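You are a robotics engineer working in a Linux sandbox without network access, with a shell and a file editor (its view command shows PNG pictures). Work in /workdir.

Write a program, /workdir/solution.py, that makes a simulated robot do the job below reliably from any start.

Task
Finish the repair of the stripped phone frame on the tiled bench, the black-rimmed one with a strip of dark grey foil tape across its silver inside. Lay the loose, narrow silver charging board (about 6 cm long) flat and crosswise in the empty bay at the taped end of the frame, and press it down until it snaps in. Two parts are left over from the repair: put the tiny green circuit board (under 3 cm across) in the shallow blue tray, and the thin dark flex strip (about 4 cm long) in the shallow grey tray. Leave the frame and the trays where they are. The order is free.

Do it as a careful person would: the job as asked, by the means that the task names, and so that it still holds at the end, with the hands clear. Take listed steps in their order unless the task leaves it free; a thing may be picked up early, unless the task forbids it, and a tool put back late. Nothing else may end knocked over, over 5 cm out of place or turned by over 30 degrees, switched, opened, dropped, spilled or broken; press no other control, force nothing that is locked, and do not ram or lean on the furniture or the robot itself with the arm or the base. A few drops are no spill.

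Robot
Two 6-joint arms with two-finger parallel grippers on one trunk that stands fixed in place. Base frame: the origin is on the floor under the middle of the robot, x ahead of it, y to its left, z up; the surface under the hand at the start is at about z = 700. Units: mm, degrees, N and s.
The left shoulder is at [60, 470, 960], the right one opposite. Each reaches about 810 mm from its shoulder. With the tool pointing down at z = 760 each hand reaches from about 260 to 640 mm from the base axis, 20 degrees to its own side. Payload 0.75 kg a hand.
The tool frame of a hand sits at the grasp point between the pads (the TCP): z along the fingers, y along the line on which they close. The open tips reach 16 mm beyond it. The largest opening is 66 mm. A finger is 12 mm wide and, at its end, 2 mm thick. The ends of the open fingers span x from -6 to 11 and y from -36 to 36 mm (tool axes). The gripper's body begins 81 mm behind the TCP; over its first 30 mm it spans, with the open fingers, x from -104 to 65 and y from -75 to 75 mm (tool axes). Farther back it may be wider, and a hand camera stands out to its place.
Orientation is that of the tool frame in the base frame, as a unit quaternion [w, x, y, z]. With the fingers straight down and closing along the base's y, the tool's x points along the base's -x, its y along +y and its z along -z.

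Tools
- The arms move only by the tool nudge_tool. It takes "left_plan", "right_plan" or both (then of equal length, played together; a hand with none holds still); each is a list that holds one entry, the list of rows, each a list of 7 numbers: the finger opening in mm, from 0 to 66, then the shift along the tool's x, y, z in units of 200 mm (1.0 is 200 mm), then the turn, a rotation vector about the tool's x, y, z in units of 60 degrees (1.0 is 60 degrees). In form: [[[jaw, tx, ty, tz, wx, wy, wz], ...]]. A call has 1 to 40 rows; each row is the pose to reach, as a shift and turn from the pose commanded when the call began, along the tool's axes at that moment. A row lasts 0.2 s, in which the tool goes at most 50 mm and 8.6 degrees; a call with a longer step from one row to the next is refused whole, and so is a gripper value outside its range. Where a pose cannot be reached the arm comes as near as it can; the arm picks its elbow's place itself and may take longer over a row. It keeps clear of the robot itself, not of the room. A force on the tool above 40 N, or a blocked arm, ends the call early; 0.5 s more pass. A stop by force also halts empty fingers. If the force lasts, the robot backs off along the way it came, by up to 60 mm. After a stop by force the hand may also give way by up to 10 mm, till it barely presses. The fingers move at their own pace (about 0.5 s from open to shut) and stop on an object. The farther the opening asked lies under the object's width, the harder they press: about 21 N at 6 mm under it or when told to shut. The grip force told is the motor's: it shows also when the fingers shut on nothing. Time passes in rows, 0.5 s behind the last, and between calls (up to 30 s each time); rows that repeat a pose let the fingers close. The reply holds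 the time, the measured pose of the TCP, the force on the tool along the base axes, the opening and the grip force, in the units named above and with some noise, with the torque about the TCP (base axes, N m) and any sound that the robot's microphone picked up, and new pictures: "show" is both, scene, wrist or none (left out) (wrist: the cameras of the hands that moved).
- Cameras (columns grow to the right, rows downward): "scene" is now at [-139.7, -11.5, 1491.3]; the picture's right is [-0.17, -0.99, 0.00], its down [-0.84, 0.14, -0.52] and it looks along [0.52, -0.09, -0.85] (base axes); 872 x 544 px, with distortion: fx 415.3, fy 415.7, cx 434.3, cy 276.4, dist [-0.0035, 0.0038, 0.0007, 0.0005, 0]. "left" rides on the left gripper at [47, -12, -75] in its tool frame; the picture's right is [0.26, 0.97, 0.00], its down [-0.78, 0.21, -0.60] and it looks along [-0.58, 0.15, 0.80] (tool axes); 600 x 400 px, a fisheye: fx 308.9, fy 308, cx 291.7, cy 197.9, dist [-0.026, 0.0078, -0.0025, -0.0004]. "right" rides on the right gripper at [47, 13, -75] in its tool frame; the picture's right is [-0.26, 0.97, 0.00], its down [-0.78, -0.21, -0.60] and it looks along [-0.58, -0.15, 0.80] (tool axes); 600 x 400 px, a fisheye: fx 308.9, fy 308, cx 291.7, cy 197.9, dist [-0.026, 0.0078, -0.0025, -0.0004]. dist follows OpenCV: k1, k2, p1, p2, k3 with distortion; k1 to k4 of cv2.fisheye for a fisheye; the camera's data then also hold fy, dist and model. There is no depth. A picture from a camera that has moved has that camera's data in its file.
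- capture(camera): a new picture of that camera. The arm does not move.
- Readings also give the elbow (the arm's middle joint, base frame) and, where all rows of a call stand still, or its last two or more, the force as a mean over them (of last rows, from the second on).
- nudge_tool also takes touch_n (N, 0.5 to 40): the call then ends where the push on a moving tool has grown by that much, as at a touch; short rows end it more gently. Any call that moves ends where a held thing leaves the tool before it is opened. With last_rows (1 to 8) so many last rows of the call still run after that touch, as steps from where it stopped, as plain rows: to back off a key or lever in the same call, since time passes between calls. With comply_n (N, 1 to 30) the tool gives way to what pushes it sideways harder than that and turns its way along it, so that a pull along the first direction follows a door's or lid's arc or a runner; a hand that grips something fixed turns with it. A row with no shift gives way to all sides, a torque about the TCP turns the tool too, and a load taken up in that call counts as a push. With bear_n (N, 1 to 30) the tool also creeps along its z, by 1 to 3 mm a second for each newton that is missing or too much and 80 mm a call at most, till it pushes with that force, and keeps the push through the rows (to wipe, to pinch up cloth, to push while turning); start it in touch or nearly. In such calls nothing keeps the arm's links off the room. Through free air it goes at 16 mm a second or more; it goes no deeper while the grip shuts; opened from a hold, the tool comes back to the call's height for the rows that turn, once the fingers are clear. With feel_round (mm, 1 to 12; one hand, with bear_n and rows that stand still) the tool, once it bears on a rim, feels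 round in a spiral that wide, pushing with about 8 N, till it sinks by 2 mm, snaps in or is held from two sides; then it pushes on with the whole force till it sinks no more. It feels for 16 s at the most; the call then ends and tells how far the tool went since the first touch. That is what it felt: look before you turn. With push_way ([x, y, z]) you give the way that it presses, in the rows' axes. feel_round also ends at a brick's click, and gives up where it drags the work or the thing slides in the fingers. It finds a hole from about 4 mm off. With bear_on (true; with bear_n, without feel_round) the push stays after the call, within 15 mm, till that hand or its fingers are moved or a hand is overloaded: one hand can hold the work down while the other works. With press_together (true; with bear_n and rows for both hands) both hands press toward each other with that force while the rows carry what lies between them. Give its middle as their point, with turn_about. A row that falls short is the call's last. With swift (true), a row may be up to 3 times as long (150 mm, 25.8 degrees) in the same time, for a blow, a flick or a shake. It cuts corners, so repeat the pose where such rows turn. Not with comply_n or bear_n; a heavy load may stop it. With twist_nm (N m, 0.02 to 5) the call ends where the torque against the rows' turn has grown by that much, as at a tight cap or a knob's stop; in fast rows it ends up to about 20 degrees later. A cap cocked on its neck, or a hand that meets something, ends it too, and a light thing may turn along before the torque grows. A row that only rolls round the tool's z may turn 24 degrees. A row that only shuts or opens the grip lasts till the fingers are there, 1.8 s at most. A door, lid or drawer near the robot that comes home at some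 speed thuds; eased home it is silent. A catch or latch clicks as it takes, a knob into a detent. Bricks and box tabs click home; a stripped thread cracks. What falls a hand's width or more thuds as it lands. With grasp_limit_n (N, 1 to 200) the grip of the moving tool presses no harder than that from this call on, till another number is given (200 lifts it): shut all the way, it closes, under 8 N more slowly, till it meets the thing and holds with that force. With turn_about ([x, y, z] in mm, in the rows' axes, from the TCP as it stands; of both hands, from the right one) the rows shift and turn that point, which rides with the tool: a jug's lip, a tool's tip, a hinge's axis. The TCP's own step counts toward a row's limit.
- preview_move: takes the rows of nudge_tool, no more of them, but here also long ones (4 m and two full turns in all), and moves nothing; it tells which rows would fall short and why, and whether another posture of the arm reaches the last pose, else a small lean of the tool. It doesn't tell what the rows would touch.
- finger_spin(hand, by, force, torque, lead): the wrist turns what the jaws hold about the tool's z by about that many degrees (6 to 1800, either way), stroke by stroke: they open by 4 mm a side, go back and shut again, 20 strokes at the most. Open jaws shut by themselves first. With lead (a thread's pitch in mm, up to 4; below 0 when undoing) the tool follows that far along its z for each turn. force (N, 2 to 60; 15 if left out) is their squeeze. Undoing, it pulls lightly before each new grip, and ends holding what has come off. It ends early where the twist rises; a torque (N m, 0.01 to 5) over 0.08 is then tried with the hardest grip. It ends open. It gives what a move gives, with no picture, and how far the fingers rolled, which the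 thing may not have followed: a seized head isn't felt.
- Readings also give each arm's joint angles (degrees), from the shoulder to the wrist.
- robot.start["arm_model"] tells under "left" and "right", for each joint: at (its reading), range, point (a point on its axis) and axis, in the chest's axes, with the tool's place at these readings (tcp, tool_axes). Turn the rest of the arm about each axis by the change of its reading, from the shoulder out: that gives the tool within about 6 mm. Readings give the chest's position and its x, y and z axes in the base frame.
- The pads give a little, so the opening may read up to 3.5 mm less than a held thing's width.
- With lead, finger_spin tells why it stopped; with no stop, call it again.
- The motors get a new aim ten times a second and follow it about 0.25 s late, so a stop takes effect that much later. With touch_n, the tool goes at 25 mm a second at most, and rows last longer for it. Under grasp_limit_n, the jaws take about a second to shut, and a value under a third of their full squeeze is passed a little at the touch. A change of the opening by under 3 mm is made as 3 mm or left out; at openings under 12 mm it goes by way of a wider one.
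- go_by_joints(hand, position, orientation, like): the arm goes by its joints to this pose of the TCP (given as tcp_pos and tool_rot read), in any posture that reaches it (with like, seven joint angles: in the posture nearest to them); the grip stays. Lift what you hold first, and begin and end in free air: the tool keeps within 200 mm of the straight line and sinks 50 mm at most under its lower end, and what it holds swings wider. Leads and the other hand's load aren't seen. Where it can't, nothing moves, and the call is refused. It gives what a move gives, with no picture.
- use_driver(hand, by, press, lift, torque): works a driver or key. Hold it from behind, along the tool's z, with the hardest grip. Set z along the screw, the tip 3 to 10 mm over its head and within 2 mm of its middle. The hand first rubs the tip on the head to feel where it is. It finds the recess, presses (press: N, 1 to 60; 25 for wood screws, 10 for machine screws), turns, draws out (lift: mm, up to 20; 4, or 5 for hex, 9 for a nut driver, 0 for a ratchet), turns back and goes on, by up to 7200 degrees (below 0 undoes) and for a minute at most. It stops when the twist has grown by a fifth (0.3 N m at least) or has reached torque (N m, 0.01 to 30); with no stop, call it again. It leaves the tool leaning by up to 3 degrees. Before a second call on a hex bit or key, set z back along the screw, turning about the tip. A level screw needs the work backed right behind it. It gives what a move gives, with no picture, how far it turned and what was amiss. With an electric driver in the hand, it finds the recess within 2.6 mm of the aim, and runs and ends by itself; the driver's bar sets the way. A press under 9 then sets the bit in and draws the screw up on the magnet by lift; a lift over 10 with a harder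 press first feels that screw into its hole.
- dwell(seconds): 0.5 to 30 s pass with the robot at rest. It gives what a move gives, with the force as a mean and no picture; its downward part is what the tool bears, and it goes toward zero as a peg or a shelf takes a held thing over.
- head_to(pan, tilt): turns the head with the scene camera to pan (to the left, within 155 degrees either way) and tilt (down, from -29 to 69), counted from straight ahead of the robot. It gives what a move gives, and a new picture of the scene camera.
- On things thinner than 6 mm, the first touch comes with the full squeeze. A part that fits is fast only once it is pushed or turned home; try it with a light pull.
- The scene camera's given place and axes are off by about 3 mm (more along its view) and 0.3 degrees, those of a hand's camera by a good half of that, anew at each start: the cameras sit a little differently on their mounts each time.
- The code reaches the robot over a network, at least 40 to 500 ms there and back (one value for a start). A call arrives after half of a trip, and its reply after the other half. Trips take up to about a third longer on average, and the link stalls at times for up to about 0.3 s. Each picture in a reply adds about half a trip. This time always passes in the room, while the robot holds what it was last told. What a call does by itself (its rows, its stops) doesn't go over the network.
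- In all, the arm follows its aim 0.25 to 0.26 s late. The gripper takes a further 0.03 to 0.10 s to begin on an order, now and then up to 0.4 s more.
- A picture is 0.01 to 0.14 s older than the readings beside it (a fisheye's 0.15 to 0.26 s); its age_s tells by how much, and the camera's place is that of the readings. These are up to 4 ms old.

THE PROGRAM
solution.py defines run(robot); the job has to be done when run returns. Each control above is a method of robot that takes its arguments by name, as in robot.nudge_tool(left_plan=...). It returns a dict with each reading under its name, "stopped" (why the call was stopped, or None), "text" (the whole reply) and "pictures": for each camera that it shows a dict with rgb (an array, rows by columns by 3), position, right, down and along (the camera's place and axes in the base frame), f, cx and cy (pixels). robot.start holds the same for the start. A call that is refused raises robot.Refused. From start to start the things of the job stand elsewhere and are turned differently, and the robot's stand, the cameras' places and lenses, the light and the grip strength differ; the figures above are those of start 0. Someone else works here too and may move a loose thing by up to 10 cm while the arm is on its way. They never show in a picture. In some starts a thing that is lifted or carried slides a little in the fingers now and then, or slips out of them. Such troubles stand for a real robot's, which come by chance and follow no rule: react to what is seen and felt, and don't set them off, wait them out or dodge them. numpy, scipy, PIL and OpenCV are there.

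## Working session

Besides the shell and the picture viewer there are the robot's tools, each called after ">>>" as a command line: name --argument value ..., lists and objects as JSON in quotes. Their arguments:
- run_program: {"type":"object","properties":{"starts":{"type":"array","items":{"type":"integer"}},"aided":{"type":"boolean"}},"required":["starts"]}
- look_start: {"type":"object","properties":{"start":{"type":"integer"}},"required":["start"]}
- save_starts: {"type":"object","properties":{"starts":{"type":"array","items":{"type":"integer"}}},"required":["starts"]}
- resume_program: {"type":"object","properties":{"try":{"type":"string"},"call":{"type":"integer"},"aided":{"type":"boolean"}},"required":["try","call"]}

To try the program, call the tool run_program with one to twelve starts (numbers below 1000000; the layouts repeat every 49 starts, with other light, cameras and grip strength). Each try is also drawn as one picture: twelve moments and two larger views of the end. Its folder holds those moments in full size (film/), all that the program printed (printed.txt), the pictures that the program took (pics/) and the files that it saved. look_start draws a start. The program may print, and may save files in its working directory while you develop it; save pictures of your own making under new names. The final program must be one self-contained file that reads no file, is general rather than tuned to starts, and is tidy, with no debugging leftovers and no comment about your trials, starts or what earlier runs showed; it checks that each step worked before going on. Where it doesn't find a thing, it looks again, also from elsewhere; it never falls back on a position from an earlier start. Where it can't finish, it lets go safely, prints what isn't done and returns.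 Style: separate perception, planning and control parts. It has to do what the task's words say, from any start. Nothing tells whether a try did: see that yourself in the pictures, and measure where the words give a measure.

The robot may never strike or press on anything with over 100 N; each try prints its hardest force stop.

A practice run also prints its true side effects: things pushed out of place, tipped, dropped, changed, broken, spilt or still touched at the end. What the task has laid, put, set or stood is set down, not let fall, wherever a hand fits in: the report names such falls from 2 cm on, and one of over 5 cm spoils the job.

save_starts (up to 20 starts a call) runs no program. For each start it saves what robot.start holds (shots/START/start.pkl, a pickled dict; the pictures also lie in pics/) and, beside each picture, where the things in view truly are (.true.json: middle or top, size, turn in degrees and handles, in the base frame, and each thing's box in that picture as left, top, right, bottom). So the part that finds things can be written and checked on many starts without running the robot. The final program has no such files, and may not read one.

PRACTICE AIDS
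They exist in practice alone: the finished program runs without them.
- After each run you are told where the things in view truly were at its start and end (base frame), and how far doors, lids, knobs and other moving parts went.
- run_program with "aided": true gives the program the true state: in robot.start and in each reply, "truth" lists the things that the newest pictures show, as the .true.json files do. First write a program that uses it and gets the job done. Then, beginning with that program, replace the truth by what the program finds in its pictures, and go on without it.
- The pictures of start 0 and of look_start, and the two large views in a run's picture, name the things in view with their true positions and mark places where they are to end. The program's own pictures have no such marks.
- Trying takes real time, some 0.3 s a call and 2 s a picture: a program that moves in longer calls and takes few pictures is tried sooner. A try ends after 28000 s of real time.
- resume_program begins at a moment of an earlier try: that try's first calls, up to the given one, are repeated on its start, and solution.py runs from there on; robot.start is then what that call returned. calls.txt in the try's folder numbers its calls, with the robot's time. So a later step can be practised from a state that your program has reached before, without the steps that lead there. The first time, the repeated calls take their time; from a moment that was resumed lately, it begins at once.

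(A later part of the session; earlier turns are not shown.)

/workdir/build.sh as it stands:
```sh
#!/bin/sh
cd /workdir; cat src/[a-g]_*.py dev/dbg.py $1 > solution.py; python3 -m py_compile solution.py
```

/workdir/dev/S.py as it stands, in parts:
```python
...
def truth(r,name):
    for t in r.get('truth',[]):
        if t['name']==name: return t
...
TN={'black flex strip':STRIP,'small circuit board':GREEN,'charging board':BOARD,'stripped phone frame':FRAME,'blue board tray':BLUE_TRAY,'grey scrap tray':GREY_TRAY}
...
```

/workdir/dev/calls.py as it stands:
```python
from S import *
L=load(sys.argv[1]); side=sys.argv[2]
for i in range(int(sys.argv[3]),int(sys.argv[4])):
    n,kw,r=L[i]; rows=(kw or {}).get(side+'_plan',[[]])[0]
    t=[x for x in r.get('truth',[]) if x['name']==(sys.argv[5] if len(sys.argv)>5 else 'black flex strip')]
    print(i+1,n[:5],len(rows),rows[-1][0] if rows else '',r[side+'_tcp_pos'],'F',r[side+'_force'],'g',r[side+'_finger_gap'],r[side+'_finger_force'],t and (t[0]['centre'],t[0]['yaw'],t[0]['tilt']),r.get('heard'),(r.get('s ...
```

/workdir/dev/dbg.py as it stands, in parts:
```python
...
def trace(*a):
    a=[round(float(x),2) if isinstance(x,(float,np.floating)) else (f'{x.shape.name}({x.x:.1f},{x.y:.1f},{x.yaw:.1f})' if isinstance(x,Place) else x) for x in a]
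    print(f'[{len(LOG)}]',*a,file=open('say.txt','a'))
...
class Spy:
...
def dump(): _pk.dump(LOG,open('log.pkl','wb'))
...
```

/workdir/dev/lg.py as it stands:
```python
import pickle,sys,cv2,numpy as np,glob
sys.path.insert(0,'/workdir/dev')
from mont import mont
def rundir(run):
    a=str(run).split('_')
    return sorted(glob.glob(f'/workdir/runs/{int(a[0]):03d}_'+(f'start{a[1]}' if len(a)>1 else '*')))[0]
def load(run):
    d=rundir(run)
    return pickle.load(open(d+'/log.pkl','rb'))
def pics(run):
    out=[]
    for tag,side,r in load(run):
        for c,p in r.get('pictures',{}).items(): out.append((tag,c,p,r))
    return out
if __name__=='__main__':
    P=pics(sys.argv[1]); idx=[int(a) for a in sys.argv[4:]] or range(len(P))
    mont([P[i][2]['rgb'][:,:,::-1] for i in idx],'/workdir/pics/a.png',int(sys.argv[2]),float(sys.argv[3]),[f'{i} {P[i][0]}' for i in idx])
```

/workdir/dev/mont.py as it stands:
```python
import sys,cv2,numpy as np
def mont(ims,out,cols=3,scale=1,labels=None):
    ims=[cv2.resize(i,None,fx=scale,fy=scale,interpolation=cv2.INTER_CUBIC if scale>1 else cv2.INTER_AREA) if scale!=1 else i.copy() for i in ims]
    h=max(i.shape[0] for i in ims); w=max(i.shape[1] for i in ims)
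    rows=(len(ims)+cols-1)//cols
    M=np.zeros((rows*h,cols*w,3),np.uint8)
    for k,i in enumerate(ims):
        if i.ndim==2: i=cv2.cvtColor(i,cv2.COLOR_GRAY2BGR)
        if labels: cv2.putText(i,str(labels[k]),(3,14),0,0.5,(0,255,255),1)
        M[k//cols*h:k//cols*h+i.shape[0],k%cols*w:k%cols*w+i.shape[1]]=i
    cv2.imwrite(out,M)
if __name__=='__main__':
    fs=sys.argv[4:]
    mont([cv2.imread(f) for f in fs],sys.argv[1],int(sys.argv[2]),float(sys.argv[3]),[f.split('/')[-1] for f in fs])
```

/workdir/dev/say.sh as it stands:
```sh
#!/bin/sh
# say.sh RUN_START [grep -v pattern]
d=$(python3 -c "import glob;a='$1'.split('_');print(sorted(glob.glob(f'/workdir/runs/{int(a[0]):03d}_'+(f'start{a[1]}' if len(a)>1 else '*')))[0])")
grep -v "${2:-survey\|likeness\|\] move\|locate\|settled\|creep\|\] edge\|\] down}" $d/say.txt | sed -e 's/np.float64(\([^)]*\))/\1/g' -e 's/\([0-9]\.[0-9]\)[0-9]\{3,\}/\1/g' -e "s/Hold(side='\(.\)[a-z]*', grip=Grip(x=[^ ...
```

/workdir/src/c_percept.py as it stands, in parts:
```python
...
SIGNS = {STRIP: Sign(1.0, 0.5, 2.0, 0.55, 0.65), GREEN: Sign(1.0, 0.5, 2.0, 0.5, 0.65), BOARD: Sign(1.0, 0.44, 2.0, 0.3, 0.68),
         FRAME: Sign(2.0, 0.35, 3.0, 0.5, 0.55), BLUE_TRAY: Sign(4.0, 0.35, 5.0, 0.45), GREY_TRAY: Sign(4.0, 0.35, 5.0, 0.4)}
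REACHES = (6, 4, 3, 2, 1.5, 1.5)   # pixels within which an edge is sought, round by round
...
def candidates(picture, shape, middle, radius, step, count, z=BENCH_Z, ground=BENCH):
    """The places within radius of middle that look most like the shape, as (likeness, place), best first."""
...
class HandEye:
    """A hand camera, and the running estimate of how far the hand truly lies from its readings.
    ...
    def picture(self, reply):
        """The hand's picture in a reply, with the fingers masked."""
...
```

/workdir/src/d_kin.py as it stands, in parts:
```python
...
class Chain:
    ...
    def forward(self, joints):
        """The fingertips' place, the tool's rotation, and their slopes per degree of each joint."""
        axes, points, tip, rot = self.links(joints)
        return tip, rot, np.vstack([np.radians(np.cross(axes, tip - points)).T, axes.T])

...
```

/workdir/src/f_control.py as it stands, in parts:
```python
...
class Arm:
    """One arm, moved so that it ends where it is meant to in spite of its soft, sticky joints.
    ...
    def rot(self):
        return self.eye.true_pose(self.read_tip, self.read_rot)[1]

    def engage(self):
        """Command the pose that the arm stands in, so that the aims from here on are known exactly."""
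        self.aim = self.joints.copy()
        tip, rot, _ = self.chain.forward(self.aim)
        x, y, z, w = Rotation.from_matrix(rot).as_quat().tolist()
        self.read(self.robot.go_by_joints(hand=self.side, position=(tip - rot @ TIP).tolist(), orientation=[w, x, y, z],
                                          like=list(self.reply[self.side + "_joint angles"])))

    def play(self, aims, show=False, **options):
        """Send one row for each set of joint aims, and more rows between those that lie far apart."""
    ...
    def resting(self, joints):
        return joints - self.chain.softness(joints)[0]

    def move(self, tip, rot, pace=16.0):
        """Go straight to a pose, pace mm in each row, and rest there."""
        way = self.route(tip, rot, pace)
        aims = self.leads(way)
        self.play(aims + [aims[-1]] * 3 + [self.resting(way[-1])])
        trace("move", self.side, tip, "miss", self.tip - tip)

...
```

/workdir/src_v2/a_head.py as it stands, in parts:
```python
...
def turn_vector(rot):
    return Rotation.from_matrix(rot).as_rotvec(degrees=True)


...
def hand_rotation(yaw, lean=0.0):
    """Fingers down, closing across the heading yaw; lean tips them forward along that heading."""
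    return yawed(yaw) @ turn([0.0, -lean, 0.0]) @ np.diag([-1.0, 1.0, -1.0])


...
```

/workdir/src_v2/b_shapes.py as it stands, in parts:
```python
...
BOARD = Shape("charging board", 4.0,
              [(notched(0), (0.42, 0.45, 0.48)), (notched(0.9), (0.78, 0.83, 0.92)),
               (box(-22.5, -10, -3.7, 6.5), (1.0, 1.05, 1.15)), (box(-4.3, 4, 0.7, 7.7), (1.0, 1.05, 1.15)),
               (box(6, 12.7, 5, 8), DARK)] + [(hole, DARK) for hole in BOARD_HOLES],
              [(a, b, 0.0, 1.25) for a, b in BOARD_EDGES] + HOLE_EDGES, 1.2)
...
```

```bash
cd /workdir && for s in 0 3 7; do echo == $s; dev/say.sh 032_$s 'survey\|\] move\|track\|\] grip\|saw phone' | cut -c1-160 | grep -v "likeness phone\|locate 0 phone" | awk -v s=$s 's==7 || NR>10' | head -60; done
```

```text
== 0
[14] saw charging board(472.7,78.5,8.0) err(2.7,-1.5,8)
[19] settled 5 [ 0.42 -0.2 -0.76 -0.02 -0.18 -0.15]
[20] likeness charging board [(0.53, 473, 79, 7), (0.33, 473, 79, 189), (0.0, 466, 72, 0), (0.0, 466, 72, 0)]
[20] locate 0 charging board(472.7,79.0,7.8) seen 0.71 matched 0.89 [-5.95 2.35 -3.03] [0.18 0.84 0.42]
[20] saw charging board(472.7,79.0,7.8) err(2.7,-1.0,8)
[21] down [ 0.74 -1.3 0.78] [-0.23 -0.17 -0.13] [ 6.37 -5.38 2.02]
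[28] over bay [ 1.31 7.87 25.43] -8.19 T -7.6 0.6 z[725.0, 732.0] yaw-9.0 tilt3 [('near', -0.0)]
[30] over bay [ 0.51 -1.54 13.45] 0.24 T 1.5 -0.1 z[714.0, 720.0] yaw0.0 tilt3 []
[36] settled 6 [ 0.31 -0.05 0.24 -0.46 -0.5 -0.12]
[37] lower [-0.59 1.04 -8.6 -0.13 -0.14 -0.08]
[38] lower [-0.35 0.62 -7.28 -0.26 -0.27 0.02]
[39] lower [ 0.51 -0.74 -5.16 -0.47 -0.51 -0.01]
[40] lower [-0.02 1.05 -4.27 -0.12 -0.38 -0.08]
[41] lower [ 0.08 0.85 -3.77 -0.12 -0.38 -0.08]
[42] lower [ 0.08 0.75 -3.57 -0.12 -0.38 -0.08]
[43] lower [ 0.08 0.75 -2.37 -0.12 -0.38 -0.08]
[44] lower [-0.56 1.11 -1.49 0.1 -0.25 -0.06]
[45] lower [ 0.51 -0.71 0.34 -0.36 -0.51 0. ]
[46] over bay [0.84 0.07 1.44] -1.03 T 0.5 -0.2 z[701.0, 709.0] yaw-1.0 tilt6 [('near', 0.5), ('far ', 0.9)]
[49] over bay [ 0.47 -1.63 10.36] -0.31 T 1.5 0.9 z[711.0, 717.0] yaw-1.0 tilt7 []
[50] settled 1 [-0.47 0.14 -0.61 0.42 -0.14 -0.04]
[51] lower [-0.57 1. -8.92 0.65 -0.12 -0.02]
[52] lower [ 0.03 -0.04 -7.92 0.55 -0.13 -0.14]
[53] lower [ 0.03 0.46 -6.92 0.55 -0.13 -0.14]
[54] lower [ 0.03 0.36 -6.52 0.55 -0.13 -0.14]
[55] lower [ 0.13 -0.04 -4.32 0.55 -0.13 -0.14]
[56] lower [ 0.13 0.07 -2.72 0.53 -0.14 -0.02]
[57] lower [ 0.43 0.07 -2.02 0.53 -0.14 -0.02]
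[58] lower [ 0.33 -0.13 -0.42 0.53 -0.14 -0.02]
[59] over bay [-0.32 -0.19 2.31] -0.26 T -0.5 -0.1 z[701.0, 710.0] yaw0.0 tilt7 [('far ', 0.1)]
[60] press 10.0 [ 13.35 -17.6 9.33] 704.8 T 0.5 -0.1 z[701.0, 710.0] yaw0.0 tilt7 [('far ', 0.0)]
[61] press 17.0 [-4.75 5.84 17.94] 704.2 T -0.5 -0.1 z[701.0, 711.0] yaw-1.0 tilt10 [('far ', 0.2)]
[62] press 21.85 [ 7.33 -10.49 23.16] 702.79 T -0.5 -1.2 z[701.0, 708.0] yaw0.0 tilt9 [('far ', 0.4)]
[63] pressed [ 1.53 -1.18 0.21 1.24 0.03 0.54] [-13.8 17.9 3.6] T 0.5 -0.2 z[702.0, 708.0] yaw0.0 tilt9 [('far ', 0.8)]
[67] edge likeness [(0.83, 431, 4, 96), (0.73, 432, 4, 98), (0.65, 432, 4, 94), (0.58, 432, 4, 276)]
[67] saw charging board(431.5,3.8,96.2) err(-2.5,0.8,7)
[67] inspect [ 0.3 -0.29 1.98] 0.04
[73] TROUBLE Lost('the phone frame is not where it was')
[77] found phone frame(502.2,6.8,6.1) ['err(6.2,4.8,7)', 'err(6.2,4.8,7)']
[77] inspect [4.6 8.18 1.98] 0.11
[77] PLAN 7.54 False l g0.0 w7.0, flip=0.0, lean=-20) charging board(440.1,0.1,96.1)
[79] edge likeness [(0.6, 439, 5, 98), (0.54, 437, 5, 92), (0.54, 439, 5, 96), (0.45, 440, 6, 100)]
[79] saw charging board(439.3,4.7,96.9) err(5.3,1.7,8)
[82] edge likeness [(0.63, 440, 4, 98), (0.53, 437, 4, 92), (0.52, 440, 5, 100), (0.48, 439, 4, 96)]
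[82] saw charging board(439.7,4.5,98.2) err(5.7,1.5,9)
[84] edge likeness [(0.37, 438, 5, 92), (0.36, 440, 4, 98), (0.33, 438, 5, 94), (0.33, 441, 4, 96)]
[84] TROUBLE Lost('the charging board is not where it was')
== 3
[13] saw charging board(369.6,177.8,-1.4) err(-0.4,-2.2,-1)
[16] settled 3 [ 0.19 -0.17 -0.64 -0.11 0.03 0.31]
[17] likeness charging board [(0.52, 370, 177, 0), (0.32, 371, 177, 178), (0.0, 363, 171, 0), (0.0, 363, 171, 0)]
[17] locate 0 charging board(369.7,177.7,-1.4) seen 0.75 matched 0.86 [ 1.4 -2.84 0.3 ] [0.17 0.71 0.38]
[17] saw charging board(369.7,177.7,-1.4) err(-0.3,-2.3,-1)
[18] down [ 0.77 -0.64 1.03] [-0.03 -0.09 -0.28] [0.69 0.72 5.36]
[25] over bay [-2.01 -0.18 22.71] 1.86 T 0.4 -2.2 z[723.0, 729.0] yaw2.0 tilt2 []
[27] over bay [-0.22 -0.75 11.55] 0.11 T 1.1 -1.0 z[712.0, 717.0] yaw0.0 tilt1 []
[27] settled 0 [-0.66 0.45 -1.58 -0.15 -0.44 -0.11]
[28] lower [ -0.87 0.31 -10.28 -0.26 -0.42 -0.23]
[29] lower [-0.67 0.12 -9.98 -0.27 -0.42 -0.11]
[30] lower [-0.7 0.44 -9.49 -0.13 -0.32 -0.23]
[31] lower [ 0.36 -1.42 -6.77 -0.4 -0.52 -0.12]
[32] lower [-0.21 0.32 -6.01 0.1 -0.24 -0.11]
[33] lower [ 0.31 -0.22 -3.69 -0.02 -0.34 -0.11]
[34] lower [ 0.44 -0.55 -2.58 -0.15 -0.44 -0.11]
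[35] lower [ 0.34 -0.85 -1.68 -0.15 -0.44 -0.11]
[36] lower [ 0.21 -0.55 -1.19 -0.14 -0.32 -0.11]
[37] lower [-0.11 -0.18 0.09 0.1 -0.24 -0.11]
[38] over bay [ 0.03 -0.54 1.32] -0.13 T -0.1 -0.3 z[701.0, 707.0] yaw0.0 tilt2 [('far ', -0.0), ('near', 0.8)]
[39] SOUND ['heard: snap']
[39] press 10.0 [ 1.49 -2.99 9.42] 704.38 T -0.1 -0.3 z[701.0, 706.0] yaw0.0 tilt1 [('far ', -0.0), ('near', 0.2)]
[40] pressed [ 0.2 -0.54 -0.62 -0.04 -0.67 0.24] [-5. 6.6 0.8] T 0.5 0.9 z[701.0, 706.0] yaw0.0 tilt1 [('far ', -0.0), ('near', 0.2)]
[44] edge likeness [(0.75, 365, 39, 74), (0.73, 365, 39, 72), (0.52, 365, 39, 254), (0.51, 365, 39, 252)]
[44] saw charging board(364.6,38.8,73.7) err(0.6,-2.2,-0)
[44] inspect [0.32 0.13 0.28] 0.24
[47] settled 0 [-0. 0.29 -0.65 0.15 0.12 0.29]
[56] settled 6 [ 0.04 0.02 -1.68 0.03 0.02 0.07]
[57] on end l g90.0 w0.0, flip=0.0, lean=-5) -26.0 26.0 0.16 0.26 [-3.55 4.84 4.07] T -0.1 0.8 z[702.0, 706.0] yaw0.0 tilt0 [('near', -0.0), ('far ', -0.0)]
[58] press 10.0 [-3.44 5.52 10.94] 703.27 T -0.1 0.8 z[702.0, 706.0] yaw0.0 tilt0 [('near', -0.0), ('far ', -0.0)]
[59] press 17.0 [ 3.16 -5.6 22.18] 703.27 T -0.1 0.8 z[702.0, 706.0] yaw0.0 tilt0 [('near', -0.0), ('far ', -0.0)]
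[60] press 20.06 [ 0.97 0.15 25.94] 703.27 T -0.1 0.8 z[702.0, 706.0] yaw0.0 tilt0 [('near', -0.0), ('far ', -0.0)]
[61] pressed end 0.45 [-0.25 1.16] [-5.1 7.5 1. ] T 0.1 -0.2 z[702.0, 706.0] yaw0.0 tilt0 [('near', -0.0), ('far ', -0.0)]
[65] settled 0 [-0.59 0.02 0.67 -0.12 0.02 -0.09]
[76] settled 7 [-0.57 0.63 -1.27 -0.14 -0.09 0.02]
[77] on end l g90.0 w0.0, flip=0.0, lean=-5) 49.0 0.0 -0.07 0.22 [-6.2 8.14 4.69] T -0.1 0.8 z[702.0, 706.0] yaw0.0 tilt0 [('far ', -0.0)]
[78] press 10.0 [ 0.22 -0.84 10.19] 703.46 T 0.1 -0.2 z[702.0, 706.0] yaw0.0 tilt0 [('far ', -0.0)]
[79] press 17.0 [-3.19 3.66 20.71] 703.45 T 0.1 -0.2 z[702.0, 706.0] yaw0.0 tilt0 [('far ', -0.0)]
[80] press 21.23 [-1.55 1.32 26.06] 703.45 T 0.1 -0.2 z[702.0, 706.0] yaw0.0 tilt0 [('far ', -0.0)]
[81] pressed end 0.18 [ 0.2 -0.3] [-4.1 6.4 2.7] T 0.1 -0.2 z[702.0, 706.0] yaw0.0 tilt0 [('far ', -0.0)]
== 7
[6] inspect [82.39 26.98 -1.5 ] -58.35
[6] PLAN 2.69 False l g90.0 w8.2, flip=0.0, lean=-5) charging board(351.7,-0.3,418.4)
[9] likeness charging board [(0.65, 369, 78, 3), (0.39, 369, 78, 182), (0.37, 501, 77, 3), (0.36, 443, 201, 185)]
[9] locate 0 charging board(370.5,76.8,2.8) seen 1.0 matched 0.9 [-1.69 -1.73 -1.34] [0.36 1.6 0.89]
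[9] saw charging board(370.5,76.8,2.8) err(0.5,-3.2,3)
[11] likeness charging board [(0.59, 370, 78, 3), (0.41, 370, 77, 182), (0.29, 383, 78, 185), (0.26, 357, 77, 182)]
[11] locate 0 charging board(370.0,78.0,3.1) seen 1.0 matched 0.88 [-0.78 -1.23 -1.55] [0.21 0.83 0.57]
[11] saw charging board(370.0,78.0,3.1) err(0.0,-2.0,3)
[13] likeness charging board [(0.56, 370, 78, 3), (0.34, 370, 77, 182), (0.0, 363, 71, 0), (0.0, 363, 71, 0)]
[13] locate 0 charging board(369.5,77.9,3.2) seen 0.72 matched 0.85 [-0.95 -1.27 -1.39] [0.18 0.77 0.45]
[13] saw charging board(369.5,77.9,3.2) err(-0.5,-2.1,3)
[14] down [ 0.44 -0.24 1.13] [-0.27 -0.18 -0.14] [-6.99 8.82 3.85]
[16] STOPPED stopped in row 4 (left hand): the held thing left the tool; the commanded pose is now the measured one
[17] TROUBLE Trouble('the left arm was stopped: stopped in row 4 (left hand): the held thing left the tool; the commanded pose is now the measured one')
[22] edge likeness [(0.39, 465, -67, 58), (0.39, 465, -67, 60), (0.37, 396, -56, 328), (0.35, 453, -55, 56)]
[27] edge likeness [(0.34, 360, -8, 56), (0.32, 459, -71, 60), (0.31, 360, -8, 58), (0.3, 385, -29, 238)]
[27] likeness charging board [(0.52, 369, -22, 240), (0.49, 369, -22, 58), (0.47, 334, -19, 51), (0.46, 334, 7, 247)]
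[27] locate 0 charging board(464.2,-68.4,58.3) seen 1.0 matched 0.46 [2.81 2.39 0.97] [0.26 0.24 0.17]
[32] edge likeness [(0.41, 465, -67, 60), (0.36, 466, -68, 58), (0.36, 466, -67, 240), (0.34, 423, -11, 148)]
[32] likeness charging board [(0.58, 386, 78, 0), (0.43, 375, -19, 240), (0.4, 376, -19, 62), (0.39, 375, 19, 329)]
[32] locate 0 charging board(385.1,77.9,0.6) seen 1.0 matched 0.71 [-3.58 -0.79 -0.65] [0.55 0.15 0.18]
[34] edge likeness [(0.45, 464, -68, 60), (0.43, 464, -68, 62), (0.4, 464, -68, 58), (0.39, 452, -56, 56)]
[34] found charging board(451.5,-55.8,55.8) ['err(67.5,-132.8,59)', 'err(67.5,-132.8,59)']
[34] inspect [ 3.77 -109.89 1.56] -3.77
[34] PLAN 4.35 False r g0.0 w7.0, flip=0.0, lean=10) charging board(354.9,-3.4,419.5)
[39] edge likeness [(0.34, 444, -62, 58), (0.33, 439, -29, 144), (0.32, 445, -61, 236), (0.32, 445, -61, 238)]
[39] TROUBLE Lost('the charging board is not where it was')
```

```bash
cd /workdir/dev && python3 calls.py 032_7 left 12 18 'charging board' | cut -c1-220; grep "^\[15\]\|^\[34\]" ../runs/032_start7/say.txt | cut -c1-200; grep "^\[7[03]\]\|^\[84\]\|^\[67\]" ../runs/032_start0/say.txt | cut -c1-200; python3 - <<'EOF'
from S import *
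L=load('032_0'); M=load('032_7')
ims=[L[i][2]['pictures'][list(L[i][2]['pictures'])[0]]['rgb'][:,:,::-1] for i in (66,72,83)]+[M[12][2]['pictures']['left']['rgb'][:,:,::-1]]
mont(ims,'/workdir/pics/a.png',2,1.0,['67','73','84','7:13'])
EOF
```

```text
13 nudge 1 17.2 [370.3, 86.4, 724.3] F [-0.7, 0.4, -1.9] g 16.9 0.1 ([370.0, 80.0, 702.0], -90.0, 0) None 
14 nudge 10 17.2 [369.8, 86.5, 719.5] F [-7.9, 9.0, 2.7] g 16.9 0.1 ([370.0, 80.0, 702.0], -90.0, 0) None 
15 nudge 4 2.1999999999999993 [369.3, 86.7, 719.7] F [-6.6, 8.9, 4.6] g 7.7 16.8 ([370.0, 80.0, 702.0], -90.0, 0) None 
16 nudge 9 2.1999999999999993 [369.6, 86.6, 725.7] F [-2.6, 2.8, 1.2] g 1.8 0.0 ([384.0, 77.0, 702.0], -93.0, 0) None stopped in row 4 (left hand): the held thing left 
17 go_by 0  [369.1, 87.0, 723.9] F [-0.5, 0.9, 5.0] g 1.8 0.0 ([384.0, 77.0, 702.0], -93.0, 0) None 
18 nudge 2 2.1999999999999993 [368.8, 87.0, 723.6] F [0.1, 0.1, -1.4] g 1.8 0.1 ([384.0, 77.0, 702.0], -93.0, 0) None 
[15] grip 7.7 16.8 T(370.0,80.0,702.0,y0,t0)
[34] likeness phone frame [(0.63, 410, -36, 330), (0.51, 438, -52, 148), (0.35, 374, -14, 330), (0.34, 404, -32, 150)]
[34] locate 0 phone frame(408.8,-35.0,329.5) seen 0.53 matched 0.87 [-3.29 -0.79 -0.67] [1.02 0.27 0.19]
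[34] edge likeness [(0.45, 464, -68, 60), (0.43, 464, -68, 62), (0.4, 464, -68, 58), (0.39, 452, -56, 56)]
[34] track (array([-0.32,  0.74,  0.56,  0.36,  0.73, -0.24]), np.float64(1.0), np.float64(0.5433070866141733))
[34] found charging board(451.5,-55.8,55.8) ['err(67.5,-132.8,59)', 'err(67.5,-132.8,59)']
[34] inspect [   3.77 -109.89    1.56] -3.77
[34] PLAN 4.35 False Hold(side='right', grip=Grip(x=0.0, y=4.0, z=1.3, yaw=0.0, width=7.0, depth=2.7, cost=1.0), flip=0.0, lean=10) charging board(354.9,-3.4,419.5)
[67] likeness phone frame [(0.59, 494, 9, 5), (0.44, 494, 9, 185), (0.0, 470, -15, 0), (0.0, 470, -15, 0)]
[67] locate 0 phone frame(493.3,10.2,6.1) seen 0.67 matched 0.95 [-1.89  4.58 -2.57] [0.18 0.46 0.26]
[67] saw phone frame(493.3,10.2,6.1) err(-2.7,8.2,7)
[67] edge likeness [(0.83, 431, 4, 96), (0.73, 432, 4, 98), (0.65, 432, 4, 94), (0.58, 432, 4, 276)]
[67] track (array([ 0.23, -0.37,  0.98, -2.27, -0.14,  0.17]), np.float64(1.0), np.float64(0.8503937007874016))
[67] saw charging board(431.5,3.8,96.2) err(-2.5,0.8,7)
[67] inspect [ 0.3  -0.29  1.98] 0.04
[70] move left [ 380.  260. 1040.] miss [ 0.95  0.16 -0.17]
[73] likeness phone frame [(0.37, 493, 8, 0), (0.25, 499, 8, 183), (0.0, 467, -16, 0), (0.0, 467, -16, 0)]
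[73] locate 0 phone frame(492.2,8.2,-0.9) seen 0.71 matched 0.51 [-6.96  1.27 -2.7 ] [0.4  0.4  0.18]
[73] TROUBLE Lost('the phone frame is not where it was')
[84] likeness phone frame [(0.61, 501, 11, 8), (0.43, 501, 11, 188), (0.0, 475, -15, 0), (0.0, 475, -15, 0)]
[84] locate 0 phone frame(501.7,12.0,7.3) seen 0.53 matched 0.92 [-8.64  3.95 -3.11] [0.24 0.42 0.21]
[84] saw phone frame(501.7,12.0,7.3) err(5.7,10.0,8)
[84] edge likeness [(0.37, 438, 5, 92), (0.36, 440, 4, 98), (0.33, 438, 5, 94), (0.33, 441, 4, 96)]
[84] track (array([-1.14, -0.25,  0.17,  2.22, -5.1 ,  0.53]), np.float64(0.7007874015748031), np.float64(0.3595505617977528))
[84] TROUBLE Lost('the charging board is not where it was')
```

View /workdir/pics/a.png

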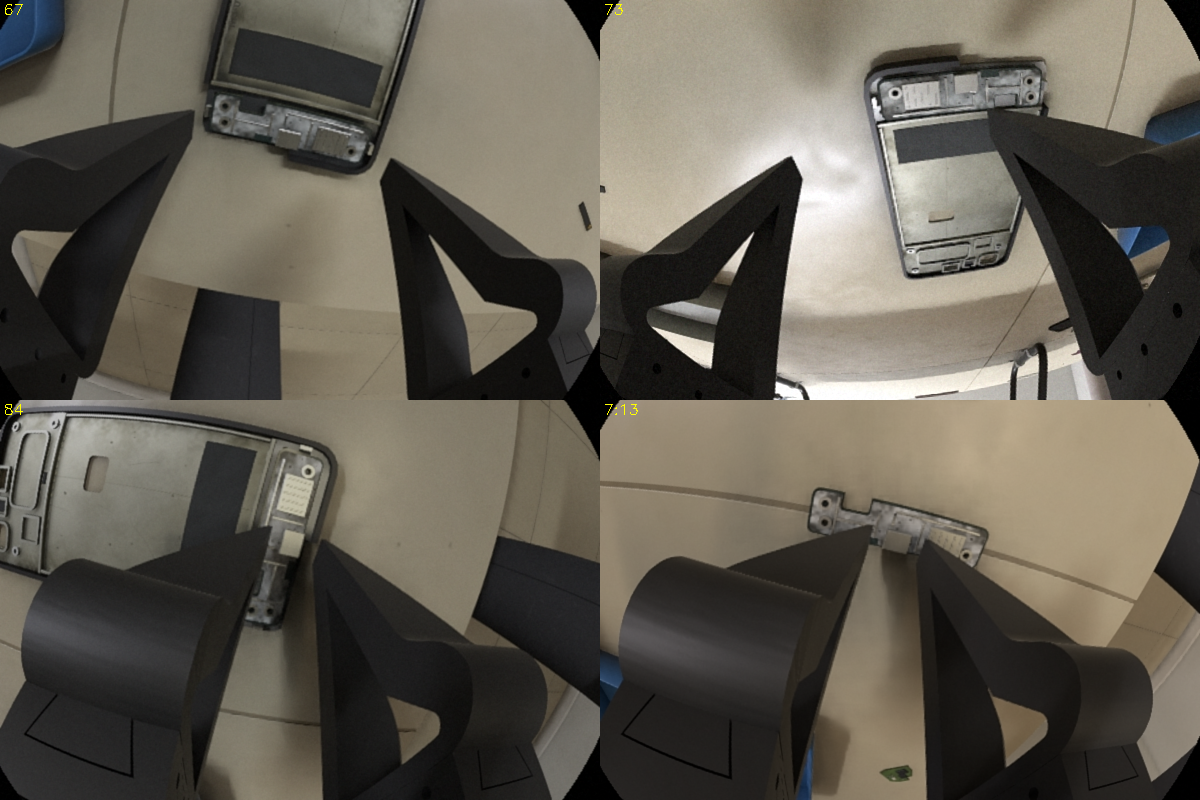

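```bash
cd /workdir && cat > dev/e19.py <<'EOF'
def run(robot):
    robot=Spy(robot)
    try:
        A=Arm(robot,'left'); A.engage()
        for dither in (0,0.5,1.0):
            A.move(np.array([450.,70,790]),hand_rotation(90,-10),20)
            G=[]
            for k in range(26):
                step=np.linalg.solve(A.chain.forward(A.joints)[2],np.r_[np.array([0,0,-1])*(1.0 if k>4 else 3.0),0,0,0])
                t0,q0,r0=A.tip,A.joints,A.rot
                A.play([A.aim+step-dither*np.eye(6)[1]]+[A.aim+step]*4)
                if k>7: G.append(np.r_[A.tip-t0,turn_vector(A.rot@r0.T)])
            trace('dither',dither,'mean',np.mean(G,0),'sd',np.std(G,0),np.array(G)[:,2])
            G=[]
            for k in range(20):
                step=np.array([0,0,0,0,0.15,0])
                t0,q0,r0=A.tip,A.joints,A.rot
                a=A.aim+step; a[1]=A.resting(A.joints)[1] if k==0 else a[1]; a[2]=A.resting(A.joints)[2] if k==0 else a[2]
                A.play([a-dither*0.6*np.eye(6)[1]]+[a]*4)
                if k>3: G.append(np.r_[A.tip-t0,turn_vector(A.rot@r0.T)])
            trace('wrist',dither,'mean',np.mean(G,0),'sd',np.std(G,0),np.array(G)[:,0])
    finally: dump()
EOF
./build.sh dev/e19.py
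```

```text
(no output)
```

>>> run_program --starts '[4]' --aided true

```text
start 4: the program ran to its end; ended at 225 s after 142 calls; force stops 0; side effects: none; picture: runs/033_start4/film.png
truly, at the start (base frame, mm): stripped phone frame middle [446.0, 4.0, 703.0], turned -97.0 degrees; small circuit board middle [446.0, 303.0, 701.0], turned 100.0 degrees; board tray top [541.0, 210.0, 702.0], turned 91.0 degrees; black flex strip middle [407.0, -140.0, 701.0], turned -104.0 degrees; scrap tray top [534.0, -223.0, 702.0], turned -12.0 degrees; blue board tray middle [541.0, 210.0, 712.0], turned 91.0 degrees; charging board middle [420.0, 130.0, 702.0], turned -90.0 degrees; foil tape strip middle [435.0, 44.0, 702.0], turned -97.0 degrees; foil tape tail middle [455.0, 41.0, 702.0], turned to -0.2 degrees (shut 0.0, open 100.0); foil tape tail middle [471.0, 39.0, 702.0], turned to 0.2 degrees (shut 0.0, open 100.0); empty red can middle [616.0, 454.0, 768.0], turned -132.0 degrees; grey scrap tray middle [534.0, -223.0, 712.0], turned -12.0 degrees; white backlight panel middle [717.0, 326.0, 713.0], turned -128.0 degrees; small ivory phone shell middle [729.0, 301.0, 709.0], turned -95.0 degrees; half-peeled display middle [742.0, 354.0, 712.0], turned -122.0 degrees; white tablet back cover middle [731.0, 372.0, 707.0], turned -89.0 degrees
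truly, at the end (base frame, mm): stripped phone frame middle [446.0, 4.0, 703.0], turned -97.0 degrees; small circuit board middle [446.0, 303.0, 701.0], turned 100.0 degrees; board tray top [541.0, 210.0, 702.0], turned 91.0 degrees; black flex strip middle [407.0, -140.0, 701.0], turned -104.0 degrees; scrap tray top [534.0, -223.0, 702.0], turned -12.0 degrees; foil tape tail middle [455.0, 41.0, 702.0], turned to -0.2 degrees (shut 0.0, open 100.0); foil tape strip middle [435.0, 44.0, 702.0], turned -97.0 degrees; foil tape tail middle [471.0, 39.0, 702.0], turned to 0.2 degrees (shut 0.0, open 100.0); charging board middle [420.0, 130.0, 702.0], turned -90.0 degrees; blue board tray middle [541.0, 210.0, 712.0], turned 91.0 degrees; grey scrap tray middle [534.0, -223.0, 712.0], turned -12.0 degrees; small ivory phone shell middle [729.0, 301.0, 709.0], turned -95.0 degrees; black phone back cover middle [759.0, 267.0, 702.0], turned -52.0 degrees; white backlight panel middle [717.0, 326.0, 713.0], turned -128.0 degrees; half-peeled display middle [742.0, 354.0, 712.0], turned -122.0 degrees; empty red can middle [616.0, 454.0, 768.0], turned -132.0 degrees
truly, parts that move: foil tape tail turns from 0 (shut) to 100 (open) degrees: -0.2 at the start, -0.2 to -0.2 on the way, -0.2 at the end; foil tape tail turns from 0 (shut) to 100 (open) degrees: 0.2 at the start, 0.2 to 0.2 on the way, 0.2 at the end
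```

```bash
cd /workdir && grep "dither\|wrist" runs/033_start4/say.txt | sed -e 's/  */ /g'
```

```text
[29] dither 0 mean [ 0.03 0. -0.98 -0.01 0. 0.01] sd [0.25 0.19 0.51 0.1 0.08 0.07] [-1.69 -1.5 -0.32 -0.38 -1.1 -0.9 -1.52 -0.37 -1.81 -1.61 -0.28 -0.3 -1.3 -1.1 -0.9 -1.1 -1. -0.4 ]
[49] wrist 0 mean [-0.43 0.28 0.15 0.08 0.12 -0.04] sd [0.73 0.48 0.74 0.12 0.19 0.14] [-1.99 -0.12 -1.27 -1.11 -0.1 -0.12 0.1 -0.13 0. -0.1 -2.04 0.32 0.1 -0.52 0.12 0. ]
[76] dither 0.5 mean [-0.01 0.08 -1.18 0.01 0.01 0. ] sd [0.56 0.47 0.95 0.13 0.14 0.03] [-1.1 -0.39 -1.51 -0.7 -0.6 -2.2 -0.29 -1.4 -1.9 -1.01 -1.01 -0.79 -2.83 0. 0.04 -1.71 -0.29 -3.54]
[96] wrist 0.5 mean [-0.48 0.29 0.05 0.09 0.12 -0.03] sd [0.79 0.68 0.34 0.2 0.2 0.09] [-1.83 0.82 -0.22 0. 0.12 -0.74 -1.07 0. -1.3 0. -1.85 -0.01 0.1 -0.04 -1.63 -0.02]
[123] dither 1.0 mean [ 0.07 0.01 -0.96 -0.01 -0.02 0.01] sd [0.91 0.63 0.94 0.21 0.24 0.07] [-0.89 -2.11 -0.37 -1.07 -0.38 -3.4 -0.7 -0.28 -0.91 -0.28 -2. -2.74 0.19 -0.46 -0.29 -0.89 -0.32 -0.38]
[143] wrist 1.0 mean [-0.39 0.28 0. 0.07 0.1 -0.01] sd [0.84 0.73 0.22 0.18 0.23 0.11] [-0.55 0.14 0.63 -0.77 -1.15 -0.1 -2.07 0.85 -0.44 -0.1 -1.38 0.3 -0.54 0.54 -1.83 0.23]
```

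```bash
cd /workdir && cat > dev/e19.py <<'EOF'
def run(robot):
    robot=Spy(robot)
    try:
        A=Arm(robot,'left'); A.engage(); E=np.eye(6)
        for j,dither in ((5,0*E[5]),(4,0*E[5]),(4,2*E[5]),(4,-0.0*E[5]+0.6*E[4]),(0,0*E[5])):
            A.move(np.array([450.,70,790]),hand_rotation(90,-10),20)
            A.play([A.resting(A.joints)]*3)
            G=[]; q0=A.joints; t0=A.tip
            for k in range(24):
                a=A.aim+E[j]*(0.1 if j else 0.04)
                A.play([a-dither]+[a]*3)
                G.append(np.r_[A.joints-q0,A.tip-t0])
            G=np.array(G)
            trace('joint',j,dither,'\n q',G[:,j],'\n q3',G[:,2],'\n x',G[:,6])
    finally: dump()
EOF
./build.sh dev/e19.py
```

```text
(no output)
```

>>> run_program --starts '[4]' --aided true

```text
start 4: the program ran to its end; ended at 182 s after 131 calls; force stops 0; side effects: none; picture: runs/034_start4/film.png
truly, at the start (base frame, mm): stripped phone frame middle [446.0, 4.0, 703.0], turned -97.0 degrees; small circuit board middle [446.0, 303.0, 701.0], turned 100.0 degrees; board tray top [541.0, 210.0, 702.0], turned 91.0 degrees; black flex strip middle [407.0, -140.0, 701.0], turned -104.0 degrees; scrap tray top [534.0, -223.0, 702.0], turned -12.0 degrees; blue board tray middle [541.0, 210.0, 712.0], turned 91.0 degrees; charging board middle [420.0, 130.0, 702.0], turned -90.0 degrees; foil tape strip middle [435.0, 44.0, 702.0], turned -97.0 degrees; foil tape tail middle [455.0, 41.0, 702.0], turned to -0.2 degrees (shut 0.0, open 100.0); foil tape tail middle [471.0, 39.0, 702.0], turned to 0.2 degrees (shut 0.0, open 100.0); empty red can middle [616.0, 454.0, 768.0], turned -132.0 degrees; grey scrap tray middle [534.0, -223.0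, 712.0], turned -12.0 degrees; white backlight panel middle [717.0, 326.0, 713.0], turned -128.0 degrees; small ivory phone shell middle [729.0, 301.0, 709.0], turned -95.0 degrees; half-peeled display middle [742.0, 354.0, 712.0], turned -122.0 degrees; white tablet back cover middle [731.0, 372.0, 707.0], turned -89.0 degrees
truly, at the end (base frame, mm): stripped phone frame middle [446.0, 4.0, 703.0], turned -97.0 degrees; small circuit board middle [446.0, 303.0, 701.0], turned 100.0 degrees; board tray top [541.0, 210.0, 702.0], turned 91.0 degrees; black flex strip middle [407.0, -140.0, 701.0], turned -104.0 degrees; scrap tray top [534.0, -223.0, 702.0], turned -12.0 degrees; foil tape strip middle [435.0, 44.0, 702.0], turned -97.0 degrees; foil tape tail middle [455.0, 41.0, 702.0], turned to -0.2 degrees (shut 0.0, open 100.0); foil tape tail middle [471.0, 39.0, 702.0], turned to 0.2 degrees (shut 0.0, open 100.0); charging board middle [420.0, 130.0, 702.0], turned -90.0 degrees; blue board tray middle [541.0, 210.0, 712.0], turned 91.0 degrees; grey scrap tray middle [534.0, -223.0, 712.0], turned -12.0 degrees; small ivory phone shell middle [729.0, 301.0, 709.0], turned -95.0 degrees; white backlight panel middle [717.0, 326.0, 713.0], turned -128.0 degrees; black phone back cover middle [759.0, 267.0, 702.0], turned -52.0 degrees; half-peeled display middle [742.0, 354.0, 712.0], turned -122.0 degrees; empty red can middle [616.0, 454.0, 768.0], turned -132.0 degrees
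truly, parts that move: foil tape tail turns from 0 (shut) to 100 (open) degrees: -0.2 at the start, -0.2 to -0.2 on the way, -0.2 at the end; foil tape tail turns from 0 (shut) to 100 (open) degrees: 0.2 at the start, 0.2 to 0.2 on the way, 0.2 at the end
```

```bash
cd /workdir && grep -v "move" runs/034_start4/say.txt | sed -e 's/  */ /g'
```

```text
[28] joint 5 [0. 0. 0. 0. 0. 0.] 
 q [0.02 0.04 0.05 0.36 0.36 0.36 0.73 0.73 0.72 0.72 0.86 0.86 1.05 1.05 1.05 1.3 1.55 1.48 1.74 1.73 1.65 2.01 2.18 2.19] 
 q3 [ 0. -0.12 -0.19 0.02 0.01 0.01 -0.12 -0.12 -0.1 -0.1 0.09 0.08 -0.06 -0.07 -0.07 -0.04 0.09 0.04 0.06 0.15 0.05 0.11 0.09 0.06] 
 x [0.12 0.32 0.42 1.76 1.76 1.76 1.77 1.77 1.77 1.77 1.81 1.81 1.78 1.78 1.78 1.81 1.85 1.84 1.87 1.67 1.52 1.47 1.58 1.58]
[54] joint 4 [0. 0. 0. 0. 0. 0.] 
 q [-0.13 -0.1 -0.16 -0.15 -0.17 -0.04 -0.08 -0.1 0.53 0.42 0.48 0.81 0.84 0.89 0.96 1.02 1.31 1.36 1.42 1.4 1.38 2.17 2.1 2.07] 
 q3 [0.09 0.06 0.15 0.35 0.4 0.34 0.43 0.51 0.45 0.51 0.42 0.45 0.42 0.35 0.3 0.21 0.34 0.28 0.22 0.25 0.32 0.16 0.18 0.21] 
 x [ 0.1 0.1 -0.1 -1.02 -1.12 -1.36 -1.56 -1.56 -3.71 -3.48 -3.28 -3.71 -3.71 -3.61 -3.51 -3.41 -5.3 -5.2 -5.1 -5.2 -5.42 -6.84 -6.64 -6.74]
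[80] joint 4 [0. 0. 0. 0. 0. 2.] 
 q [ 0. -0.03 0.29 0.24 0.41 0.38 0.58 0.65 0.48 0.58 0.87 0.73 0.84 1.13 1.11 1.6 1.23 1.17 1.49 1.95 2. 2.15 2.09 1.97] 
 q3 [0.02 0.08 0.02 0.08 0.07 0.12 0.02 0.12 0.18 0.12 0.27 0.29 0.38 0.31 0.33 0.15 0.26 0.34 0.25 0.22 0.14 0.14 0.22 0.29] 
 x [-0.11 -0.3 -1.01 -1.06 -1.52 -1.59 -1.84 -2.56 -2.35 -2.97 -3.84 -3.51 -4.27 -5.04 -5. -5.7 -4.92 -4.9 -5.78 -6.53 -6.43 -6.98 -7.26 -7.16]
[106] joint 4 [0. 0. 0. 0. 0.6 0. ] 
 q [-0.08 0.06 0.09 -0.29 0.05 0.16 0.41 0.41 0.37 0.55 1.04 0.81 0.6 0.79 0.76 0.75 0.73 1.04 1.07 1.85 1.58 1.57 1.91 1.91] 
 q3 [-0.01 -0.04 -0.07 0.2 0.04 0.06 -0.01 0.01 0.12 0.02 0.04 0.08 0.22 0.3 0.35 0.43 0.52 0.37 0.37 0.24 0.35 0.35 0.35 0.34] 
 x [-0.41 -0.64 -0.74 -0.58 -1.04 -1.47 -1.92 -2.02 -2.32 -2.46 -4.38 -3.83 -3.68 -4.65 -4.75 -5.16 -5.47 -5.92 -5.92 -8.29 -7.65 -7.64 -7.86 -7.86]
[132] joint 0 [0. 0. 0. 0. 0. 0.] 
 q [0.01 0.08 0.08 0.17 0.21 0.31 0.33 0.34 0.43 0.55 0.55 0.57 0.6 0.64 0.66 0.67 0.73 0.77 0.93 0.94 0.96 0.96 1.01 1.02] 
 q3 [ 0.03 0.03 0.06 0.03 -0.06 0.01 0.01 0.07 0.19 0.1 0.08 -0.09 0.17 0.05 0.13 0.19 0.21 0.14 0.25 0.21 0.21 0.35 0.43 0.49] 
 x [-0.1 -0.6 -0.91 -0.88 -0.98 -1.78 -1.88 -2.08 -2.88 -3.16 -3.16 -3.29 -3.35 -3.67 -3.98 -4.18 -4.58 -4.79 -5.45 -5.45 -5.55 -6.39 -6.58 -6.78]
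```

```bash
cd /workdir/dev && cat > t10.py <<'EOF'
# first-sight robustness: fresh HandEye on every hand picture near a thing
from S import *
import S,time,collections
res=collections.defaultdict(list)
runs=sys.argv[2:]; name=sys.argv[1]
for run in runs:
    L=load(run)
    for i,(_,kw,r) in enumerate(L[1:],2):
        for s,p in r.get('pictures',{}).items():
            f=truth(r,name)
            if s=='scene' or not f: continue
            e=HandEye(s,L[0][2]); pic=e.picture(r)
            if np.linalg.norm(pic.eye[:2]-f['centre'][:2])>120 or pic.eye[2]>900: continue
            sh=TN[name]
            if sh is BOARD and f['centre'][2]>702: continue
            c=candidates(pic,sh,np.array(f['centre']),25,SIGNS[sh].step,1)[0]
            out=[]
            for re in (REACHES,(12,9)+REACHES,(20,14,9)+REACHES):
                pl,fit=e.fit(pic,c[1],re); out.append(round(fit.matched,2)); res[len(re)].append(fit.matched)
            if min(out)<0.7: print(run,i,s,'like %.2f seen %.2f'%(c[0],fit.seen),np.array(out))
for k,v in res.items(): print(k,len(v),np.mean(np.array(v)>0.67))
EOF
python3 t10.py 'stripped phone frame' 032_0 032_3 032_7 030_0 030_3 030_4 029_0 029_4
```

```text
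032_0 9 left like 0.36 seen 0.27 [0.5  0.5  0.48]
032_0 12 left like 0.40 seen 0.36 [0.55 0.52 0.43]
032_0 14 left like 0.36 seen 0.33 [0.15 0.56 0.59]
032_0 20 left like 0.35 seen 0.31 [0.21 0.51 0.31]
032_0 24 left like 0.32 seen 0.33 [0.15 0.18 0.37]
032_0 82 left like 0.55 seen 0.83 [0.82 0.86 0.44]
032_0 84 left like 0.58 seen 0.54 [0.87 0.38 0.65]
032_7 9 left like 0.03 seen 0.12 [0. 0. 0.]
032_7 11 left like 0.03 seen 0.12 [0. 0. 0.]
032_7 13 left like 0.03 seen 0.29 [0. 0. 0.]
030_0 9 left like 0.36 seen 0.26 [0.52 0.52 0.48]
030_0 12 left like 0.38 seen 0.34 [0.19 0.34 0.43]
030_0 14 left like 0.36 seen 0.34 [0.19 0.49 0.55]
030_0 17 left like 0.35 seen 0.31 [0.34 0.49 0.43]
030_0 21 left like 0.35 seen 0.33 [0.18 0.47 0.41]
030_3 21 left like 0.50 seen 0.61 [0.86 0.88 0.21]
030_4 9 left like 0.18 seen 0.04 [0.67 0.5  0.5 ]
030_4 11 left like 0.07 seen 0.09 [0. 0. 0.]
030_4 13 left like 0.07 seen 0.09 [0. 0. 0.]
030_4 18 left like 0.07 seen 0.09 [0. 0. 0.]
030_4 22 left like 0.08 seen 0.09 [0.07 0.11 0.  ]
030_4 24 left like 0.75 seen 0.62 [0.64 0.9  0.7 ]
030_4 28 left like 0.76 seen 0.63 [0.88 0.91 0.52]
030_4 37 left like 0.79 seen 0.62 [0.66 0.83 0.66]
030_4 46 left like 0.77 seen 0.63 [0.79 0.79 0.52]
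030_4 51 left like 0.76 seen 0.62 [0.63 0.89 0.55]
030_4 60 left like 0.73 seen 0.63 [0.86 0.71 0.5 ]
030_4 69 left like 0.77 seen 0.62 [0.78 0.75 0.55]
030_4 80 left like 0.75 seen 0.66 [0.72 0.69 0.68]
030_4 97 left like 0.72 seen 0.69 [0.83 0.68 0.68]
029_4 12 right like 0.27 seen 0.34 [0.18 0.11 0.11]
029_4 64 right like 0.21 seen 0.16 [0.3  0.24 0.16]
029_4 110 right like 0.02 seen 0.13 [0. 0. 0.]
029_4 151 right like 0.03 seen 0.11 [0. 0. 0.]
6 64 0.609375
8 64 0.640625
9 64 0.515625
```

```bash
cd /workdir/dev && cat > t10.py <<'EOF'
# first-sight robustness: fresh HandEye on every hand picture near a thing
from S import *
import S,time,collections
rng=np.random.default_rng(0)
runs=sys.argv[2:]; name=sys.argv[1]; R=[]
SCH=(REACHES,(9,6)+REACHES,(12,9)+REACHES,(14,12,9,9,6)+REACHES)
for run in runs:
    L=load(run)
    for i,(_,kw,r) in enumerate(L[1:],2):
        for s,p in r.get('pictures',{}).items():
            f=truth(r,name)
            if s=='scene' or not f: continue
            e=HandEye(s,L[0][2]); pic=e.picture(r)
            if np.linalg.norm(pic.eye[:2]-f['centre'][:2])>120 or pic.eye[2]>900: continue
            sh=TN[name]
            if sh is BOARD and f['centre'][2]>702: continue
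            for k in range(2):
                c=candidates(pic,sh,np.array(f['centre'])+rng.normal(0,3,3),25,SIGNS[sh].step,1)[0]
                if c[0]<0.35: continue
                fits=[e.fit(pic,c[1],re)[1] for re in SCH]
                if max(f.seen for f in fits)<0.45: continue
                R.append([f.matched for f in fits])
                if max(R[-1][:3])<0.7: print(run,i,s,'like %.2f seen %.2f'%(c[0],fits[0].seen),np.array(R[-1]))
R=np.array(R); print(len(R),(R>0.75).mean(0),[(R[:,:k].max(1)>0.75).mean() for k in (2,3,4)],(R[:,[0,3]].max(1)>0.75).mean())
EOF
python3 t10.py 'stripped phone frame' 032_0 032_3 032_7 030_0 030_3 030_4 029_0 029_4; python3 t10.py 'charging board' 032_0 032_3 032_7 030_0 030_3 030_4 029_0 029_4
```

```text
032_0 84 left like 0.56 seen 0.54 [0.54 0.54 0.41 0.61]
030_0 21 left like 0.36 seen 0.46 [0.15 0.22 0.41 0.44]
030_4 37 left like 0.78 seen 0.62 [0.66 0.65 0.66 0.65]
83 [0.86 0.84 0.8  0.84] [np.float64(0.9397590361445783), np.float64(0.9518072289156626), np.float64(0.9518072289156626)] 0.9397590361445783
50 [0.88 0.94 0.98 0.9 ] [np.float64(0.96), np.float64(1.0), np.float64(1.0)] 1.0
```

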